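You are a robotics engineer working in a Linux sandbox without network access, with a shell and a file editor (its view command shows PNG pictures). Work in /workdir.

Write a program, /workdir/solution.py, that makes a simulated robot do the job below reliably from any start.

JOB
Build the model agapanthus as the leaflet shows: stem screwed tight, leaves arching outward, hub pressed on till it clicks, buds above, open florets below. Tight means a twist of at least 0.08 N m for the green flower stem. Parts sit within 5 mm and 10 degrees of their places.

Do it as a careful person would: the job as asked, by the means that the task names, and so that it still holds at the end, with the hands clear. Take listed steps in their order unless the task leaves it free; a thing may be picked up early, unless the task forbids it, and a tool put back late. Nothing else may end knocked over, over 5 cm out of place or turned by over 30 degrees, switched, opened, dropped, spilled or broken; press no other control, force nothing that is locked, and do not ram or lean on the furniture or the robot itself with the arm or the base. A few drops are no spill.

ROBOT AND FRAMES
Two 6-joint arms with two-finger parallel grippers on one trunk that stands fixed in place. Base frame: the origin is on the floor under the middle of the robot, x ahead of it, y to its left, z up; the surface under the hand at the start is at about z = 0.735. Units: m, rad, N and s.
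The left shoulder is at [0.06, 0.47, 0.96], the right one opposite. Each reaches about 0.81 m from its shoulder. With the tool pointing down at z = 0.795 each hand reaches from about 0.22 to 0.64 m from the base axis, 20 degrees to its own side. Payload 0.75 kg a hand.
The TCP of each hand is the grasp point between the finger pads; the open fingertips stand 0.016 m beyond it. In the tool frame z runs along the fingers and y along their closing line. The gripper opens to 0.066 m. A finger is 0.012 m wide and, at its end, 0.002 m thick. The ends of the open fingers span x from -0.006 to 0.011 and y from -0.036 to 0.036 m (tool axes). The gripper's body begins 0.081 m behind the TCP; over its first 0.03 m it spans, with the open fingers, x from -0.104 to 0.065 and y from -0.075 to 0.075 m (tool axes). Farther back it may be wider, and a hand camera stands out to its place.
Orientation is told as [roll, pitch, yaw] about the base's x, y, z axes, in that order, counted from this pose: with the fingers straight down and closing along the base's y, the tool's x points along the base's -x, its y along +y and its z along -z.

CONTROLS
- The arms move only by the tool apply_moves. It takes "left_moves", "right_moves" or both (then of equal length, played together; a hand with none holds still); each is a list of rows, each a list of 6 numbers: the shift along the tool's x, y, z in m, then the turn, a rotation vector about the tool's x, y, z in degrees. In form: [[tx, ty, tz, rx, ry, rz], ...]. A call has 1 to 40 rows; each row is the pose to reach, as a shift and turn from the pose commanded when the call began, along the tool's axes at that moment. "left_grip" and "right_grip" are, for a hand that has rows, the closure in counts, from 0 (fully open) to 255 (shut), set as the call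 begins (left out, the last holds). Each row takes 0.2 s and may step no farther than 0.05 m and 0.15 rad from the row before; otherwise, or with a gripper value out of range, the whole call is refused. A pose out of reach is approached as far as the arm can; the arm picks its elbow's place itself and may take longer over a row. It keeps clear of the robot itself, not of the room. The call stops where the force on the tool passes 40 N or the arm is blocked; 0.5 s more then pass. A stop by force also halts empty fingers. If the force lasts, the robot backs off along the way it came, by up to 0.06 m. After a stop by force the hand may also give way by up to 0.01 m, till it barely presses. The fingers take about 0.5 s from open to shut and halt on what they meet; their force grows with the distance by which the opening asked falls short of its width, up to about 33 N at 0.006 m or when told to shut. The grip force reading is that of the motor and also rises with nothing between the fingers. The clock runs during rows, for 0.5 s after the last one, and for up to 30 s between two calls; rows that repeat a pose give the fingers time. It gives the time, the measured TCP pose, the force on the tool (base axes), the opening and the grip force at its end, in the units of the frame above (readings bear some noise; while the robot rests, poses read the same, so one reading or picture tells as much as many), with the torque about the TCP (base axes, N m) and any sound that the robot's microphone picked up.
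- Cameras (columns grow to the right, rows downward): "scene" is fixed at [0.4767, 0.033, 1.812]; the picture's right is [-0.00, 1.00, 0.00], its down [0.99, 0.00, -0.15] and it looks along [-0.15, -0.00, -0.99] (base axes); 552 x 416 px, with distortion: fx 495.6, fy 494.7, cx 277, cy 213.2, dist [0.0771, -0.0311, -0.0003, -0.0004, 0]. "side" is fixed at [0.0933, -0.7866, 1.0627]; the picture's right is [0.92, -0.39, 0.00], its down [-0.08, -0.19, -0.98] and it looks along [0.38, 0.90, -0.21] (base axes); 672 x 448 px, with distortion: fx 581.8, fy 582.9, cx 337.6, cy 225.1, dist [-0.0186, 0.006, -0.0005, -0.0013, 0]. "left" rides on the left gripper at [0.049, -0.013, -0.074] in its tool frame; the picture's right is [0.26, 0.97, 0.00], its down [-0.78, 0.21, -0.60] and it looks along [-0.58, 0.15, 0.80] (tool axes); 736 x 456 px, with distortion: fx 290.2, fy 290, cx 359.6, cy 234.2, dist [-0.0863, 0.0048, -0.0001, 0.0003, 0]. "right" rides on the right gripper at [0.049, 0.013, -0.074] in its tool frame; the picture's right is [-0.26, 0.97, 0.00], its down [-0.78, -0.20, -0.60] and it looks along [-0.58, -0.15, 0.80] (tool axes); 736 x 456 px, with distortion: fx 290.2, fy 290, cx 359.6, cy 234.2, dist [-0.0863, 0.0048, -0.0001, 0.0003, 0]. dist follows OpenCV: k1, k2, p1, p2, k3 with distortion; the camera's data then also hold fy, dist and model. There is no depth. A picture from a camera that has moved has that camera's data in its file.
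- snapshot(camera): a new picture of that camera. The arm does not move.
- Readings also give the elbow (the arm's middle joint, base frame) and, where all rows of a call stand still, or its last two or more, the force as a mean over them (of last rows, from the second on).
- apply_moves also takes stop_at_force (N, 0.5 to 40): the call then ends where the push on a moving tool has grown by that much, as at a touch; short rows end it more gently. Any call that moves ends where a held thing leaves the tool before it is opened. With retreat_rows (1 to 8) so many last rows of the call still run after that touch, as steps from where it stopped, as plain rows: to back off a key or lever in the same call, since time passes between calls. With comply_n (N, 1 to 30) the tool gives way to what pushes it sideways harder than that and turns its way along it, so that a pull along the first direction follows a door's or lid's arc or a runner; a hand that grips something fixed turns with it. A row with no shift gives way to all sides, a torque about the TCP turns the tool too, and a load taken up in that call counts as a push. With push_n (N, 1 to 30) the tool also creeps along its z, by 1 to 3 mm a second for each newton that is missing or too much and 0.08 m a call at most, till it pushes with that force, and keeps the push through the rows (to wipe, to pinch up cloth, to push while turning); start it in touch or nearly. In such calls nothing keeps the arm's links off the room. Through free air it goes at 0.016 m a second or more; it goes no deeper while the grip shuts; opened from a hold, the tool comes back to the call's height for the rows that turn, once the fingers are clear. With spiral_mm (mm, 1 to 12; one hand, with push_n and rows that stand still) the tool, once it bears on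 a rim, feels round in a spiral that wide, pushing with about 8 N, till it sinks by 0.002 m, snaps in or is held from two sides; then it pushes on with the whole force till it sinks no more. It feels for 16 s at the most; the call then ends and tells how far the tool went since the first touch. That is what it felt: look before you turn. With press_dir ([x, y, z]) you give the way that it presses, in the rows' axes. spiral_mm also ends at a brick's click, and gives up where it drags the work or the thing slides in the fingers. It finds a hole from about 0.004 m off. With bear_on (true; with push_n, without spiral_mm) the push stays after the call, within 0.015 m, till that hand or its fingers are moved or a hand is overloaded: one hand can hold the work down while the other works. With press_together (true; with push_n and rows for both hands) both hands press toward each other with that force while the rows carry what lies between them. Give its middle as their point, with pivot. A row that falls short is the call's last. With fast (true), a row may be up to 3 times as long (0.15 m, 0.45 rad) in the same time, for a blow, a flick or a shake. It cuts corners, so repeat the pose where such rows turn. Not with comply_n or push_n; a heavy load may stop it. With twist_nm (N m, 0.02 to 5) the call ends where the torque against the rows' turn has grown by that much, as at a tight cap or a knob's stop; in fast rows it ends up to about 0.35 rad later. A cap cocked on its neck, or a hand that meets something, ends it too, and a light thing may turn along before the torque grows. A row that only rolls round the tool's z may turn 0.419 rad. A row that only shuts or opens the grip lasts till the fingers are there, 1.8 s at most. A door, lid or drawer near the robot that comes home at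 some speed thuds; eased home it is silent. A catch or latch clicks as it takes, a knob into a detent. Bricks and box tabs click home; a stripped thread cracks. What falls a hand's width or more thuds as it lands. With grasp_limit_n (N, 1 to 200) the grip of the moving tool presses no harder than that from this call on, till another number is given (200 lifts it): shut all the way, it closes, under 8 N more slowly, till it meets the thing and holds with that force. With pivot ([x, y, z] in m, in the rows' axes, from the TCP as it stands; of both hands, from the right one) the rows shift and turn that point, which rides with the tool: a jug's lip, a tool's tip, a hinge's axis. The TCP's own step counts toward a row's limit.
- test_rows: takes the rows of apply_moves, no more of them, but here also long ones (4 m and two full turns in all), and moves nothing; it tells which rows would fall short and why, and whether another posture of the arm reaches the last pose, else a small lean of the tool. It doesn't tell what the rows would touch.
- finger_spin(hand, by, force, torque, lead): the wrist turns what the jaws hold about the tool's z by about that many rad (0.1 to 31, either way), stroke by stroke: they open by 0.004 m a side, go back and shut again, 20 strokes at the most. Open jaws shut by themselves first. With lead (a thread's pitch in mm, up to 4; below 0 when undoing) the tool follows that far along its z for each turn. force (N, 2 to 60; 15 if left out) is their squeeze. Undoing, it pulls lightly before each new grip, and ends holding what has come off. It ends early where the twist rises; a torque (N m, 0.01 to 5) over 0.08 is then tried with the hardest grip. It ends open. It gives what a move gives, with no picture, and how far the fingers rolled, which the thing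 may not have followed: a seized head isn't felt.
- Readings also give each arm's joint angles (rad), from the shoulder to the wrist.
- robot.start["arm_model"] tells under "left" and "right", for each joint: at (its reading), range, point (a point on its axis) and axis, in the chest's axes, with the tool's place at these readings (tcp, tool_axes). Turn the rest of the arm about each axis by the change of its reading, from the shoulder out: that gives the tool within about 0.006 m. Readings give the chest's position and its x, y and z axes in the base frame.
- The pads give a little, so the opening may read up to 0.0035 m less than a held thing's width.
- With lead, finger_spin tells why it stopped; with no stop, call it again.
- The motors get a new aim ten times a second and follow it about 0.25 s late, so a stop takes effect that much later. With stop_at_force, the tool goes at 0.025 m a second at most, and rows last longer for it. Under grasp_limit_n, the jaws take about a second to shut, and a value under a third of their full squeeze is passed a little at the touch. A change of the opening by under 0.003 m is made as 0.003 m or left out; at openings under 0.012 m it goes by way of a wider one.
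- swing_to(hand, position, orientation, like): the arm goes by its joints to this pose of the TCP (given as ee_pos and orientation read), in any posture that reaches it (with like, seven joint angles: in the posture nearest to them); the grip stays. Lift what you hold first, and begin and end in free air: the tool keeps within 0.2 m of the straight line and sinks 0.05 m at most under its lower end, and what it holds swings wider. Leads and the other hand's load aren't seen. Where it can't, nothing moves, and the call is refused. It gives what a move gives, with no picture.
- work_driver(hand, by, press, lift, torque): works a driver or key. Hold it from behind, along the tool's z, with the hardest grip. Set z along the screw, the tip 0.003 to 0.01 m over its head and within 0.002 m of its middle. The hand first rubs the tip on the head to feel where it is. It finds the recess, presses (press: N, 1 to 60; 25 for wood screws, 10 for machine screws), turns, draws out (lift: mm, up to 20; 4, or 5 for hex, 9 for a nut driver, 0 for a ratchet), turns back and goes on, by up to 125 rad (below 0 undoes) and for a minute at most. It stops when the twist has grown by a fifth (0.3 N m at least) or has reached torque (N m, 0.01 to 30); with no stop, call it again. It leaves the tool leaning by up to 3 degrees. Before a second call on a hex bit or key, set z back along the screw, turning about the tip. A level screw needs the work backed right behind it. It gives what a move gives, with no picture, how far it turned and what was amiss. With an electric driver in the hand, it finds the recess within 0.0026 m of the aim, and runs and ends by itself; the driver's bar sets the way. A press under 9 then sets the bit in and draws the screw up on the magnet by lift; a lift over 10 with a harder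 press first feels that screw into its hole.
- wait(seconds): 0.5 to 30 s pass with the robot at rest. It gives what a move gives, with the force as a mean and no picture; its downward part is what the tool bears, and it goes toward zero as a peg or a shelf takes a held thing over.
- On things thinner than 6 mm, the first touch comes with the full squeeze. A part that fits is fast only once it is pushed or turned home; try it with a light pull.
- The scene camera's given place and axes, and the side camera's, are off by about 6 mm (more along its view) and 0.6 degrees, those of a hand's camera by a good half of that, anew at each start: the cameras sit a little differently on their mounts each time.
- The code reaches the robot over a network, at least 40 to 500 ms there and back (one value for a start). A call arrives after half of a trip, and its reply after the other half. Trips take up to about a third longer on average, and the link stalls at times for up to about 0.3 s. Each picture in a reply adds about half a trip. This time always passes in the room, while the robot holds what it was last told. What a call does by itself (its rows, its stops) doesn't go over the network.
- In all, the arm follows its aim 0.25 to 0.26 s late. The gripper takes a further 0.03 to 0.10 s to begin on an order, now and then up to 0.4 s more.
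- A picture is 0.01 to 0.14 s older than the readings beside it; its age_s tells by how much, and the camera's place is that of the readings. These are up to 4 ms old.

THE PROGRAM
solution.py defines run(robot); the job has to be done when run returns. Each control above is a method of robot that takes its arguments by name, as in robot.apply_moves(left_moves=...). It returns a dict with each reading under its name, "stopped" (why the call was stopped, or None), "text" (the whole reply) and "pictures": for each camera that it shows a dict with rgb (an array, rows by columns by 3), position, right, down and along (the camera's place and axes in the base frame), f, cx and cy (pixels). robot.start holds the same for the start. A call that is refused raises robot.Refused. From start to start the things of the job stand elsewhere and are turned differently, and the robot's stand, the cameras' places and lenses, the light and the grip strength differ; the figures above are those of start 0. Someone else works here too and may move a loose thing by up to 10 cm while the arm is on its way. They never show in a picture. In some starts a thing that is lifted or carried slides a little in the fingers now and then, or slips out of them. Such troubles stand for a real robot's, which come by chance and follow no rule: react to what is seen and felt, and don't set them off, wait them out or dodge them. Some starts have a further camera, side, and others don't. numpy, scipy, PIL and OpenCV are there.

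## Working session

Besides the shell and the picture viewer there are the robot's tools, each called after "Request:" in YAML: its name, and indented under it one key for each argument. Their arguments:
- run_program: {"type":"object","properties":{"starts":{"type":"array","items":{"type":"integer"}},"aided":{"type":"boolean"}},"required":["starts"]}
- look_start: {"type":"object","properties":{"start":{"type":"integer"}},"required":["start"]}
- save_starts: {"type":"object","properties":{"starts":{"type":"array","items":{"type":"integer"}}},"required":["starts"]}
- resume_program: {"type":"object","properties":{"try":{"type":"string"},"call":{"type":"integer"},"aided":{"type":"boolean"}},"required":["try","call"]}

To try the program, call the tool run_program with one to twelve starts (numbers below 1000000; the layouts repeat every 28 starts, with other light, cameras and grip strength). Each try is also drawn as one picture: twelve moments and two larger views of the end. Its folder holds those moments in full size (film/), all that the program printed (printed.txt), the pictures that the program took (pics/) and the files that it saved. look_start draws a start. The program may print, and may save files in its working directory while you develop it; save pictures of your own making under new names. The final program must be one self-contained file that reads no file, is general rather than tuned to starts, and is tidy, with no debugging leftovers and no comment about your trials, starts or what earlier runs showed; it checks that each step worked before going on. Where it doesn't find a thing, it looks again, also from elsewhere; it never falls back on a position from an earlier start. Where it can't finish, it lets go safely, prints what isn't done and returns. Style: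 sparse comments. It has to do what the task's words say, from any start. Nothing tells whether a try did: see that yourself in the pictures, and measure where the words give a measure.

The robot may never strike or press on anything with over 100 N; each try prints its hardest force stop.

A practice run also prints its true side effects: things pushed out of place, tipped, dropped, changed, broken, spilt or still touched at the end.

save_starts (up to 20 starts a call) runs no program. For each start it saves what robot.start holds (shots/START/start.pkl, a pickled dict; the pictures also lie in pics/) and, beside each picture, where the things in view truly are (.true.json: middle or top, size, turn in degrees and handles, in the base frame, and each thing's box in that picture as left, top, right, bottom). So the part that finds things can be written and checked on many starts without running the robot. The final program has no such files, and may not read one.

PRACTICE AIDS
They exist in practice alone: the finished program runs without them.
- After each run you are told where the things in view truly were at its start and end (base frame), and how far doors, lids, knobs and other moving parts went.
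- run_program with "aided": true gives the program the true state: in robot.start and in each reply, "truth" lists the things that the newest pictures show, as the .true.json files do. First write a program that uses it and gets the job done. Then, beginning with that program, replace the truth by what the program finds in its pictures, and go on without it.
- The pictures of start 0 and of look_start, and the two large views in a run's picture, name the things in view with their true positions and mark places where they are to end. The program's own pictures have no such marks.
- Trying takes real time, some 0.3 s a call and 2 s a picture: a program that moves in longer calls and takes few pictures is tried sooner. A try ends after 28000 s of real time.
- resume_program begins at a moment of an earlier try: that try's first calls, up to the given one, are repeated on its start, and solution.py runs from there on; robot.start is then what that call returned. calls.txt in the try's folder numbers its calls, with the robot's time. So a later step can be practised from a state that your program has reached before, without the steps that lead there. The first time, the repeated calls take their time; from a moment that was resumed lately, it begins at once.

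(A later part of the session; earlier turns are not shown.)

```bash
cd /workdir && cat src/70_task.py
```

```text
# ----------------------------------------------------------------- the job

ORDER = (STEM, LEAF, HUB, BUD, FLORET)


    """A part that is needed is nowhere to be found."""


class Builder:
    """Goes through the leaflet's steps, and checks and mends the work as it goes."""

    def __init__(self, place):
        self.place, self.body, self.arms = place, place.body, place.arms
        self.handler = Handler(place)
        self.planner = self.handler.planner
        self.plinth, stem, hub = map(place.one, (PLINTH, STEM, HUB))
        in_line_with_a_leaf = spin(np.radians(np.arange(0, 360, 18)))
        self.seats = [
            Seat(STEM, self.plinth, ON_STUD, 0.0111, tight=0.0036),
            *[Seat(LEAF, self.plinth, slot @ shift(-0.0146 * EZ), 0.016, play=0.06) for slot in SLOTS],
            Seat(HUB, stem, ON_SPIGOT @ in_line_with_a_leaf, 0.011, tight=0.001),
            *[Seat(kind, hub, tube @ shift(0.0137 * EZ), 0.0133, play=0.11)
              for kind, tubes in ((BUD, BUD_TUBES), (FLORET, FLORET_TUBES)) for tube in tubes]]
        self.fasteners, self.fastened, self.site = {STEM: self.screw, HUB: self.press}, set(), np.zeros(3)

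    def done(self, seat):
        return seat.part and (seat.kind not in self.fasteners or seat in self.fastened)

    def vacate(self, seat):
        for other in self.seats:
            if other.part and other.base is seat.part:
                self.vacate(other)
        self.place.forget(seat.part)
        seat.vacate()

    def loose(self, *kinds):
        return [thing for thing in self.place.things if thing.kind in kinds and thing not in self.plinth.stack]

    def model_at(self, T, kinds=ORDER):
        """Points on the finished model, if its plinth had the pose T."""
        bases = {PLINTH: [T], STEM: [T @ ON_STUD], HUB: T @ ON_STUD @ ON_SPIGOT @ spin(np.radians([0, 36]))}
        return cloud_of([(seat.kind.mesh, base @ seat.local[0]) for seat in self.seats if seat.kind in kinds for base in bases[seat.base.kind]])

    def sites(self, movable):
        """Moves that bring the plinth within reach and clear of the rest, best first, each with the parts in its way."""
        bench, T = self.place.one(BENCH), self.plinth.T
        moves = grid(np.arange(-24, 10), np.arange(-20, 21), (0,)) / 100
        spots, ways = T[:3, 3] + moves, np.linspace(0, moves @ T[:3, :2], 16, axis=1)

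        def hindrance(things):
            gaps = cKDTree(carry(inv(T), cloud_of(standing(things)))[::3, :2]).query(ways, p=np.inf)[0] - 0.055
            return gaps.min(1) < np.minimum(gaps[:, 0] - 0.001, 0.012), 4 * ramp(gaps[:, -1], 0.11, 0) ** 2

        by_the_rack, other = (norm(spots[:, :2] - shoulder(hand)[:2], axis=1)
                              for hand in sorted(HANDS, key=lambda hand: norm(shoulder(hand) - self.place.one(RACK).centre)))
        near, far = np.sort([by_the_rack, other], 0)
        to_leaflet = -carry(inv(bench.T), spots)[:, 0]
        blocked, costs = hindrance(set(self.place.things) - {bench, *self.plinth.stack, *movable})
        costs += (4 * norm(moves, axis=1) + 0.5 * moves.any(1) + 12 * ramp(near, 0.5, 0.6) ** 2 + 20 * (near > 0.545)
                  + 3 * ramp(far, 0.6, 0.8) ** 2 + 2 * ramp(by_the_rack, 0.54, 0.62) + 4 * ramp(spots[:, 0], 0.37, 0.48) ** 2
                  + 3 * ramp(to_leaflet, 0.25, 0.12) ** 2 + ramp(to_leaflet, 0.22, 0.27))
        in_the_way = {}
        for thing in movable:
            in_the_way[thing], crowding = hindrance([thing])
            costs += np.minimum(crowding + 9 * in_the_way[thing], 5 if thing.kind is HUB else 2)
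        for k in np.argsort(costs):
            if not blocked[k] and to_leaflet[k] < 0.265:
                yield moves[k], [thing for thing in movable if in_the_way[thing][k]]

    def arrange(self):
        """Slides the plinth to where the hands can work all round it, and lays aside the parts that it would hem in."""
        if norm(self.plinth.T[:3, 3] - self.site) < 0.03:
            return
        movable = [thing for thing in self.loose(*ORDER) if not (thing.holder or at_home(thing)) and self.planner.takings(thing)]
        handle, grips = (self.seats[0].part, COLLAR) if self.seats[0].part else (self.plinth, STUD)
        for move, in_the_way in itertools.islice(self.sites(movable), 0, 40, 4):
            if (visits := self.planner.takings(handle, grips, np.linspace(0, move, 4)[1:], self.plinth.stack)) or not move.any():
                break
        else:
            raise Blocked('the plinth cannot be brought within reach')
        track = shift(np.linspace(0, move, 4)) @ self.plinth.T
        for thing in movable:
            if thing in in_the_way or not self.planner.takings(thing, more=[self.model_at(track[-1], (STEM, *ORDER[:ORDER.index(thing.kind)]))]):
                self.handler.take(thing, self.planner.taking(thing))
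                self.handler.put_down(self.arms[thing.holder], [self.model_at(track[-1]), *carry(track, PLINTH.mesh.skin)])
                self.place.review()
        if move.any():
            arm, grip = visits[0].arm, visits[0].grip
            self.handler.approach(arm, handle, grip)
            self.handler.close(arm, handle, grip)
            self.plinth.move(shift(arm.drag(move)) @ self.plinth.T)
            self.handler.release(arm)
            self.handler.measure({self.plinth: STANDING}, self.body.look(arm.hand))
        self.site = self.plinth.T[:3, 3]

    def screw(self, seat):
        """Runs the stem down by its shaft till the fingers slip, then tightens it by its wider collar."""
        stem, handler = seat.part, self.handler
        visit = self.planner.taking(stem, SHAFT)
        arm, heights, twists = visit.arm, [np.inf, np.inf], [0]
        handler.watch(arm, stem.T, visit.postures[::2])
        handler.approach(arm, stem, visit.grip)
        arm.hold = visit.grip
        while True:
            arm.grip(visit.grip.opening)
            arm.roll(-2.8 - SIDE[arm.hand] * arm.q[5], seat.T[:3, 3])
            handler.measure({stem: LOOSE, self.plinth: STANDING}, self.body.look(*HANDS))
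            heights.append(seat.offset(stem.T)[1])
            if not seat.holds(stem):
                raise Lost(stem)
            if heights[-1] > heights[-3] - 0.0005 or heights[-1] < 0.0007 and np.mean(twists) > 0.08:
                break
            arm.reach(pose(arm.tool[:3, :3], carry(seat.T @ visit.grip.tool, PAD) + heights[-1] * EZ) @ shift(-PAD), 0.0015)
            handler.close(arm, stem, visit.grip)
            centre, twists = carry(arm.tool, PAD), []
            for _ in range(4):
                arm.roll(1.4, centre, force=-EZ)
                twists.append(-arm.torque @ arm.tool[:3, 2])
        handler.release(arm)
        if heights[-1] > 0.001:
            raise Failure('the stem does not run down its thread')
        visit = self.planner.taking(stem, COLLAR)
        handler.approach(visit.arm, stem, visit.grip)
        handler.close(visit.arm, stem, visit.grip)
        for tool in stem.T @ spin(-np.arange(0.1, 0.45, 0.1)) @ inv(stem.T) @ visit.arm.tool:
            visit.arm.step(tool)
        handler.release(visit.arm)
        stem.move(seat.T)

    def press(self, seat):
        """Pushes on the top of the hub with shut fingers, harder and harder, till it clicks."""
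        hub, visit = seat.part, self.planner.taking(seat.part, CROWN)
        arm = visit.arm
        self.handler.watch(arm, hub.T @ shift(0.03 * EZ), visit.postures)
        self.handler.approach(arm, hub, visit.grip, self.body.look(arm.other.hand), short=0.004)
        arm.hold = visit.grip
        for force in (3, 8, 13, 17, 21, 25, 29):
            arm.step(hub.T @ visit.grip.tool, 0.002, force=-force * EZ)
            if self.body.clicked:
                break
        self.handler.release(arm)
        if not self.body.clicked:
            raise Failure('the hub did not click')

    def lay_aside(self, unless=None):
        for arm in self.arms.values():
            if arm.load and arm.load.kind is not unless:
                self.handler.put_down(arm, [self.model_at(self.plinth.T)])
                self.place.review()

    def fetch(self, seat):
        """Brings a part to a seat: the one in hand, one that is in the seat's way, or else the handiest."""
        loose = self.loose(seat.kind)
        if not loose:
            raise Failure('no %s is at hand' % seat.name)
        loose = [thing for thing in loose if thing.holder] or [thing for thing in loose if norm(seat.offset(thing.T)[:2]) < 0.02] or loose
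        thing, step = self.planner.plan(loose, seat)
        if step:
            self.handler.bring(thing, seat, step)
            return thing
        if not loose[0].holder:
            self.unblock(self.place.rng.choice(loose))
        raise Blocked('no %s could be brought to its seat' % seat.name)

    def unblock(self, thing):
        """Picks up a part that is of no use as it lies, or else one that is in its way, or else pushes it along."""
        for part in sorted(self.loose(*ORDER), key=lambda part: norm(part.centre - thing.centre)):
            if norm(part.centre - thing.centre) < 0.06 and not at_home(part) and (visits := self.planner.takings(part)):
                return self.handler.take(part, visits[0])
        if not at_home(thing):
            self.handler.shove(thing)

    def install(self, seat):
        searches = itertools.count()
        while not (seat.part or self.loose(seat.kind)):
            if next(searches) == 3:
                raise Gone
            self.place.review()
        for other in self.seats:
            for thing in self.loose(other.kind):
                if not other.part and not thing.holder and other.base in self.plinth.stack and other.holds(thing):
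                    other.fill(thing)
        self.lay_aside(unless=None if seat.part else seat.kind)
        self.arrange()
        if not seat.part:
            self.fastened.discard(seat)
            self.body.clicked = False
            seat.fill(self.fetch(seat))
        if not self.done(seat):
            self.fasteners[seat.kind](seat)
            self.fastened.add(seat)

    def inspect(self):
        """Looks at the model from both sides, and frees the seats whose parts don't sit in them."""
        centres, views = np.array([thing.centre for thing in self.plinth.stack]), []
        for arm in self.arms.values():
            for _ in range(0 if arm.load else 2):
                views += self.place.peek(arm, (centres.min(0) + centres.max(0)) / 2, (0.26, 0.34), 0.3, [view.T for view in views])
        if len(views) < 2:
            raise Blocked('the model cannot be looked at')
        self.handler.measure({self.plinth: STANDING}, views)
        for seat in self.seats:
            if seat.part and not self.handler.sits(seat, seat.part, views):
                self.vacate(seat)
        if self.place.lost:
            self.place.review()

    def free_hands(self):
        """Opens and draws back hands that have lost their load or were closed on something else."""
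        for arm in self.arms.values():
            thing = arm.load
            if arm.hold and (not thing or arm.opening < SHUT):
                self.handler.release(arm)
                if thing:
                    self.place.forget(thing)

    def recover(self, troubles):
        self.body.call('wait', seconds=1.0)
        self.free_hands()
        *earlier, trouble = troubles
        doubted = [trouble.thing] if isinstance(trouble, Lost) and not trouble.thing.holder else []
        if isinstance(trouble, Blocked) or sum(str(other) == str(trouble) for other in earlier) % 2:
            self.lay_aside()
        if doubted or self.place.missing():
            self.place.review(doubted)
            self.inspect()

    def persist(self, step, *arguments, tries=6):
        """Tries a step till it works, putting things right in between."""
        troubles = []
        while len(troubles) < tries:
            try:
                if troubles:
                    self.recover(troubles)
                return step(*arguments)
            except Failure as failure:
                print('Setback:', failure)
                troubles.append(failure.with_traceback(None))
        with suppress(Failure):
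            self.free_hands()

    def due(self):
        """The unfinished seats of the leaflet's earliest unfinished step: the upright ones first, then from far to near."""
        seats = [seat for seat in self.seats if not self.done(seat)]
        return sorted((seat for seat in seats if seat.kind is seats[0].kind), key=lambda seat: (seat.T[2, 2] < 0.95, -seat.T[0, 3]))

    def build(self):
        rounds = Counter()
        while (seats := self.due()) and rounds[seats[0].kind] < 4:
            rounds[seats[0].kind] += 1
            for seat in seats:
                if all(self.done(other) for other in self.seats if ORDER.index(other.kind) < ORDER.index(seat.kind)):
                    self.persist(self.install, seat)
            self.persist(self.inspect, tries=3)

    def finish(self):
        for arm in self.arms.values():
            with suppress(Failure):
                if arm.load:
                    self.handler.put_down(arm)
        for arm in [*self.arms.values()] * 2:
            with suppress(Failure):
                self.place.park(arm)
        undone = [seat.name for seat in self.seats if not self.done(seat)]
        print('Not done: ' + ', '.join(undone) if undone else 'The agapanthus is built.')


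def run(robot):
    try:
        place = Workplace(Body(robot))
        place.survey()
        builder = Builder(place)
    except Failure as failure:
        print('Nothing is built:', failure)
        return
    with suppress(Gone):
        builder.build()
    builder.finish()
```

```bash
cd /workdir && cat src/60_handle.py
```

```text
# ---------------------------------------------------------------- handling

AT_REST = np.array([0.03, 0.03, 0.03, 0.002, 0.002, 0.0005])
UPRIGHT = np.array([0.002, 0.002, 0.03, 0.002, 0.002, 0.0005])
IN_HAND = np.array([0.03, 0.15, 0.03, 0.005, 0.001, 0.005])
SEATED = np.array([0.04, 0.04, 0.04, 0.0005, 0.0005, 0.0005])
TOPS = {BENCH: ((-0.325, -0.45, 0), (0, 0.45, 0)), BOARD: ((-0.095, -0.125, 0.0246), (0.095, 0.125, 0.0246))}


class Seat:
    """Where a part belongs: its equally good poses on its base, how deep it goes in, how much of that takes force,
    and how far it can lean there."""

    def __init__(self, kind, base, poses, depth, tight=0.0, play=0.0):
        self.name, self.kind, self.base, self.depth, self.tight, self.play = kind.name, kind, base, depth, tight, play
        self.local = turned(poses, kind)
        self.part, self.poor_lookouts = None, []

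    @property
    def poses(self):
        return self.base.T @ self.local

    @property
    def T(self):
        return self.base.T @ self.local[0]

    def offset(self, T):
        """How far a part at the pose T is from home: aside, along the axis, and turned."""
        local = inv(self.poses) @ T
        turn = angle(local[0, :3, 2], EZ) if self.kind.round else norm(rotvec(local[:, :3, :3]), axis=1).min()
        return norm(local[0, :2, 3]), local[0, 2, 3], turn

    def rests(self):
        """The poses that a loosely fitting part may lean into."""
        leans = self.play * np.r_[axis_rot(2, np.radians(np.arange(0, 360, 20)))[..., 0], [0 * EX]]
        poses = self.T @ shift(self.depth / 2 * EZ) @ pose(rot(leans)) @ shift(-self.depth / 2 * EZ)
        heights = carry(poses, self.kind.centre)[:, 2]
        return poses[heights < heights.min() + (0.001 if np.ptp(heights) < 0.001 else 0.0002)]

    def holds(self, thing):
        aside, height, turn = self.offset(thing.T)
        return aside < 0.003 and -0.004 < height < self.tight + 0.003 and turn < (0.155 if self.play else 0.21)

    def fill(self, thing):
        self.part = thing
        self.base.riders += (thing,)

    def vacate(self):
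        self.base.riders = tuple(rider for rider in self.base.riders if rider is not self.part)
        self.part = None


class Handler:
    """Takes parts up and brings them to their seats, under the eyes of both hands."""

    def __init__(self, place):
        self.place, self.body, self.rig, self.arms, self.rng = place, place.body, place.rig, place.arms, place.rng
        self.planner = Planner(place)

    def where(self, thing):
        return self.arms[thing.holder].tool @ thing.T if thing.holder else thing.T

    def fit(self, spreads, views, reaches):
        """Fits things to views, the last of which shows the arms as they stand."""
        flowers = [rider for thing in spreads if thing.kind is HUB for rider in thing.riders]
        outlines = fit(self.rig, spreads, views, self.place.things, reaches, guides=flowers)
        for arm in self.arms.values():
            arm.correction = views[-1].stations[arm.hand].tool @ inv(arm.calibration.tool(arm.q))
        return outlines

    def measure(self, spreads, views):
        """Brings the poses of things up to date, or tells which of them is gone."""
        before = {thing: thing.T for thing in self.place.things}
        for reaches in ((10, 5, 3, 2), (28, 14, 7, 4, 2)):
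            outlines = self.fit(spreads, views, reaches)
            doubtful = [thing for thing in spreads if agreement(outlines[thing]) < (0.55 if reaches[0] < 20 else 0.4)]
            if not doubtful:
                return
            for thing, T in before.items():
                thing.T = T
            for thing in doubtful:
                if thing.holder and reaches[0] < 20:
                    self.find_load(self.arms[thing.holder], views[-2:])
        raise Lost(doubtful[-1])

    def find_load(self, arm, views):
        """Measures how the load lies between the pads, where it may have slid and swung."""
        thing, results = arm.load, []
        if arm.opening < SHUT:
            raise Lost(thing)

        def guesses(starts):
            yield starts[0]
            slips = self.rng.normal(size=(2000, 3)) * [0.005, 0.3, 0.005] * self.rng.uniform(0.1, 2, (2000, 1))
            poses = shift(PAD) @ spin(slips[:, 1], 1) @ shift(slips * [1, 0, 1] - PAD) @ self.rng.choice(starts, 2000)
            colours = Colours(views, [other for other in self.place.things if other is not thing])
            poses = poses[np.argsort(-colours.likeness(thing.kind, views[-1].stations[arm.hand].tool @ poses, views))[:30]]
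            yield from poses[spread_out(carry(poses, thing.mesh.probes[thing.kind.hue]).reshape(30, -1), 6)]

        for thing.T in guesses([thing.T, inv(thing.tool_for(arm.hold))]):
            lines = self.fit({thing: IN_HAND}, views, (24, 12, 6, 3, 2))[thing]
            found, expected = np.sum([line.tally() for line in lines], 0)
            results.append(((found - 0.3 * expected) * (1 if results else 1.3), agreement(lines), thing.T))
            # In a single view, many wrong swings fit as well as the right one.
            if agreement(lines) > (0.5 if len(views) == len(results) == 1 else 0.8):
                break
        _, score, thing.T = max(results, key=lambda result: result[0])
        if score < 0.35:
            thing.T = inv(thing.tool_for(arm.hold))
            raise Lost(thing)

    def watch(self, arm, mouth, postures, shunned=()):
        """Brings the other hand's camera to where it sees a mouth and what enters it, across the arm's own line of sight."""
        points = carry(mouth, np.r_[grid((-0.007, 0.007), (-0.007, 0.007), (0.001,)), np.outer(np.arange(0.002, 0.04, 0.007), EZ)])
        across = unit(np.cross(mouth[:3, 2], arm.calibration.camera(postures[-1])[:3, 3] - mouth[:3, 3]))
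        self.place.aim_camera(arm.other, points, (0.13, 0.3), 0.35 if mouth[2, 3] < TABLE + 0.1 else 0.0, shunned,
                              self.place.room(more=[arm.cloud(q) for q in postures]),
                              standing(self.place.things) + arm.meshes(postures[-1]), across)

    def narrow(self, arm, opening):
        """Closes an empty hand down to an opening, in a place where nothing gets between its fingers."""
        if opening < arm.opening - 0.001:
            if self.place.room(arm).clearance(arm.tool, hand_balls(*np.arange(opening, arm.opening, 0.008))) < 0.003:
                self.place.park(arm)
            arm.grip(opening)

    def approach(self, arm, thing, grip, views=(), short=0.0):
        """Brings the hand round a thing by sight. If that fails, it backs off."""
        spread = IN_HAND if thing.holder else UPRIGHT if thing.kind is PLINTH else LOOSE if views else AT_REST
        cameras, views = HANDS if thing.holder else [arm.hand], list(views)
        self.narrow(arm, grip.opening)
        postures = arm.calibration.joints(self.where(thing) @ thing.tool_for(grip) @ APPROACH)[0]
        if thing.holder:
            arm.travel(postures[0], self.place.room(arm))
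        else:
            self.place.go(arm, postures)
        arm.grip(grip.opening)
        with self.way_back(arm):
            for back, stride in ((0.015, 0.005), (short, 0.002)):
                views += self.body.look(*cameras)
                self.measure({thing: spread}, views)
                goal = self.where(thing) @ thing.tool_for(grip)
                if thing.holder and Room([cloud_of(arm.other.meshes(arm.other.q))]).clearance(goal, arm.balls()) < 0:
                    raise Failure('the %s has shifted in the hand' % thing.kind.name)
                arm.reach(goal @ shift(-back * EZ), 0.0012, tries=4, stride=stride)

    @contextmanager
    def way_back(self, arm):
        start = arm.tool
        try:
            yield
        except Failure:
            arm.step(start, 0.003)
            raise

    def close(self, arm, thing, grip):
        arm.hold = grip
        arm.grip(0, grasp_limit_n=grip.force)
        if not max(grip.width - 0.007, SHUT) < arm.opening < grip.width + 0.003:
            raise Failure('the fingers missed the %s' % thing.kind.name)

    def bear(self, arm, thing):
        if thing.kind is LEAF:
            thing.squeeze(np.clip((arm.opening + 0.0002) / arm.hold.width, 0.75, 1), arm.hold.tool)
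        thing.T, thing.holder, arm.load = inv(thing.tool_for(arm.hold)), arm.hand, thing

    def release(self, arm, rests=()):
        """Opens and draws back so as to stay clear of everything, also of a load that leans into one of some poses."""
        thing, hold, arm.load, arm.hold = arm.load, arm.hold, None, None
        room, clouds, options = self.place.room(arm), [], []
        if thing:
            thing.T, thing.holder = arm.tool @ thing.T, None
            thing.squeeze(1)
            clouds = [carry(T, thing.mesh.skin) for T in (thing.T, *rests)]
        ways = -unit(grid((-1.2, -0.6, -0.25, 0, 0.25, 0.6, 1.2), (-0.25, 0, 0.25), (1,)))
        runs = arm.tool @ shift(ways[:, None] * np.linspace(0.004, BACKS[0], 7)[:, None])
        part, awkward = Room(clouds, 0), 0.05 * np.minimum(effort(arm.calibration, runs)[1], 30) + 0.1 * angle(ways, -EZ)
        least = max(hold.opening, arm.opening + 0.006 * bool(hold.width))
        for opening in np.arange(least, least + 0.025, 0.006) if hold.width else [least]:
            balls = hand_balls(opening)
            if room.clearance(arm.tool, balls) < min(room.clearance(arm.tool, hand_balls(least)) - 0.0005, 0.003):
                break
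            gaps = np.minimum(room.clearance(runs, balls), part.clearance(runs, balls))
            costs = 3 * (ramp(gaps, 0.008, -0.004) ** 2).mean(1) + awkward + 3 * opening
            options.append((costs.min(), opening, costs.argmin()))
        _, opening, way = min(options)
        arm.grip(opening)
        arm.step(runs[way, -1], 0.004)

    def take(self, thing, visit):
        arm, end_on = visit.arm, thing.T @ shift([-0.2 * EZ, 0.2 * EZ])
        shunned = [arm.calibration.camera(visit.postures[0]), *end_on]
        views = [] if at_home(thing) else self.place.peek(arm, thing.centre, (0.16, 0.24), 0.45, shunned)
        if views:
            self.measure({thing: AT_REST}, views)
        self.approach(arm, thing, visit.grip, views)
        self.close(arm, thing, visit.grip)
        lifted = shift(0.04 * way_out(thing)) @ arm.tool
        self.bear(arm, thing)
        arm.step(lifted, 0.004)
        self.find_load(arm, self.body.look(arm.hand))

    def hand_over(self, meeting):
        giver, taker, thing = meeting.giver, meeting.giver.other, meeting.giver.load
        self.place.go(giver, meeting.posture)
        self.approach(taker, thing, meeting.grip)
        self.close(taker, thing, meeting.grip)
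        giver.load = None
        self.bear(taker, thing)
        self.release(giver)
        self.find_load(taker, self.body.look(*HANDS))

    def sight(self, arm, seat, afresh=False):
        """Measures the load and its seat in both hands' pictures."""
        views = self.body.look(*HANDS)
        if afresh:
            self.find_load(arm, views)
        self.measure({arm.load: IN_HAND, seat.base: UPRIGHT}, views)
        return seat.offset(self.where(arm.load))

    def sits(self, seat, thing, views):
        """Whether the views show a part in its seat. If they leave a doubt, closer ones are added to them."""
        for closer in (0, 3):
            views += self.place.close_ups(thing.centre, closer, views, lowest=0.1)
            if seat.play:
                colours, rests = Colours(views[-4:], [other for other in self.place.things if other is not thing]), seat.rests()
                thing.T = rests[colours.likeness(thing.kind, rests, views[-4:]).argmax()]
            if self.place.confirm(thing, views, 0.55, SEATED, (6, 3, 2)) and seat.holds(thing):
                return True
        return False

    def insert(self, seat, visit):
        """Sets the load into the mouth of its seat, lets it down, and checks that it sits there once it is let go."""
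        arm, thing = visit.arm, visit.arm.load

        def above(height):
            return seat.poses[visit.choice] @ shift(height * EZ) @ inv(thing.T)

        def enter():
            for gap in (0.007, 0.002, 0.002, 0.002):
                aside, height, _ = self.sight(arm, seat, afresh=gap > 0.002)
                if aside < 0.0007 and height < seat.depth + 0.0035:
                    break
                if self.place.room(arm).clearance(above(seat.tight), hand_balls(arm.opening)) < -0.001:
                    raise Failure('the %s has shifted in the hand' % thing.kind.name)
                arm.reach(above(seat.depth + gap), gap / 5, thing.T[:3, 3], 6)
            heights = [np.inf, np.inf, seat.depth + 0.001]
            while heights[-1] > seat.tight + 0.0008 and heights[-1] < heights[-3] - 0.0008:
                arm.step(above(max(heights[-1] - 0.005, seat.tight - 0.001)), 0.002)
                aside, height, _ = self.sight(arm, seat)
                if aside > 0.002 + 0.15 * (seat.depth - height):
                    break
                heights.append(height)
            else:
                if height < seat.tight + 0.4 * (seat.depth - seat.tight):
                    return True
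            arm.step(shift((seat.depth + 0.007 - height) * seat.T[:3, 2]) @ arm.tool)
            return False

        for _ in range(2):
            self.watch(arm, seat.T @ shift(seat.depth * EZ), visit.postures[::2], seat.poor_lookouts)
            self.measure({seat.base: UPRIGHT}, self.body.look(arm.other.hand))
            if not self.place.go(arm, visit.postures[-1]):
                break
        with self.way_back(arm):
            if not any(enter() for _ in range(4)):
                seat.poor_lookouts.append(arm.other.calibration.camera(arm.other.q))
                raise Failure('the %s does not go into its seat' % seat.name)
        self.release(arm, seat.rests() if seat.play else ())
        if not self.sits(seat, thing, self.body.look(*HANDS)):
            raise Lost(thing)

    def bring(self, thing, seat, step):
        """Carries out a plan from its first step on, planning anew each time the thing is in a new hold."""
        for _ in range(8):
            if step is None:
                self.watch(arm := self.arms[thing.holder], self.where(thing), [arm.q])
                self.find_load(arm, self.body.look(*HANDS))
                step = self.planner.plan([thing], seat)[1]
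            if step is None:
                break
            if not thing.holder:
                self.take(thing, step)
            elif isinstance(step, Meeting):
                self.hand_over(step)
            else:
                return self.insert(seat, step)
            step = self.planner.plan([thing], seat)[1]
        raise Blocked('the %s could not be got into a fitting hold' % seat.name)

    def shove(self, thing):
        """Pushes a part that no grip gets at with the shut fingertips, to where one does. It has to be found again."""
        start, room, options = thing.T, self.place.room(without=[thing]), []
        skin, shut = carry(start, thing.mesh.skin), Grip(shift([-0.003, 0, -0.013]), 0, 0, 200, 0, False)
        itself, proud = Room([skin], 0), skin[skin[:, 2] > skin[:, 2].min() + 0.008]
        for way in axis_rot(2, self.rng.uniform(0, 2 * np.pi, 24))[:, :, 0] * self.rng.uniform(0.02, 0.06, (24, 1)):
            gaps = room.tree.query(proud + np.linspace(0, way, 6)[:, None])[0].min(1)
            line = skin[np.abs(np.cross(unit(way), skin - thing.centre)[:, 2]) < 0.01]
            tips = pose(frame(self.rng.normal(size=(600, 3)) * [0.5, 0.5, 0] - EZ, self.rng.normal(size=(600, 3))),
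                        self.rng.choice(line, 600) - 0.008 * unit(way))
            tips = tips[itself.clearance(tips[:, None] @ shut.tool @ APPROACH, hand_balls(0)).min(1) > 0.001]
            low, high = np.array(TOPS[BENCH]) - carry(inv(self.place.one(BENCH).T), thing.centre + way)
            if len(tips) and gaps.min() >= min(gaps[0], 0.004) and max(*low[:2], -high[1]) < -0.02:
                thing.T = shift(way) @ start
                ease = min([visit.cost + visit.grip.dislike for visit in self.planner.takings(thing)] + [8 + 30 * way[0]])
                thing.T = start
                options += [(Visit(arm, room, shut, tips, [way / 2, way]), way, ease) for arm in self.arms.values() if not arm.load]
        options = [option for option in options if np.isfinite(option[0].cost)]
        if options:
            visit, way, _ = min(options, key=lambda option: option[0].cost + option[2])
            grip = shut._replace(tool=inv(start) @ visit.arm.calibration.tool(visit.postures[2]))
            self.approach(visit.arm, thing, grip)
            visit.arm.hold = grip
            visit.arm.step(shift(way + 0.005 * unit(way)) @ visit.arm.tool)
            self.release(visit.arm)
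            self.place.forget(thing)

    def free_spots(self, clear_of):
        """Points on the table and on the board, and how much room within easy reach there is around each."""
        bench, spots, spaces = self.place.one(BENCH), [], []
        for top in [bench, *self.place.all(BOARD)]:
            low, high = np.array(TOPS[top.kind])
            local = self.rng.uniform(low, high, (3000, 3))
            others = cKDTree(np.concatenate([cloud_of(standing(set(self.place.things) - {bench, top})), *clear_of])[:, :2])
            spots.append(carry(top.T, local))
            spaces.append(np.min([others.query(spots[-1][:, :2])[0] - 0.01, *(local - low).T[:2], *(high - local).T[:2],
                                  0.6 - np.minimum(*(norm((spots[-1] - shoulder(hand))[:, :2], axis=1) for hand in HANDS))], 0))
        return np.concatenate(spots), np.concatenate(spaces)

    def put_down(self, arm, clear_of=()):
        """Lays the load on a free spot, if possible as it would rest there. It has to be found again."""
        thing, room = arm.load, self.place.room(more=clear_of)
        spots, spaces = self.free_spots(clear_of)
        resting = spin(self.rng.uniform(0, 2 * np.pi, 1500)) @ self.rng.choice(thing.kind.rests, 1500)
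        anyhow = pose(Rotation.random(1500, self.rng).as_matrix())
        for parts, share in ((resting, 1), (resting, 0.8), (anyhow, 1), (anyhow, 0.6)):
            chosen = self.rng.choice(spots[spaces >= share * min(thing.mesh.radius + 0.005, spaces.max())], len(parts))
            offsets = np.c_[carry(parts, thing.mesh.middle)[:, :2], thing.kind.lowest(parts) - 0.002]
            visit = Visit(arm, room, arm.hold._replace(tool=inv(thing.T)), shift(chosen - offsets) @ parts, [0.03 * EZ])
            if np.isfinite(visit.cost):
                self.place.go(arm, visit.postures[::-1])
                arm.step(arm.calibration.tool(visit.postures[-2]))
                self.release(arm)
                return self.place.forget(thing)
        raise Blocked('there is no place to put the %s down' % thing.kind.name)
```

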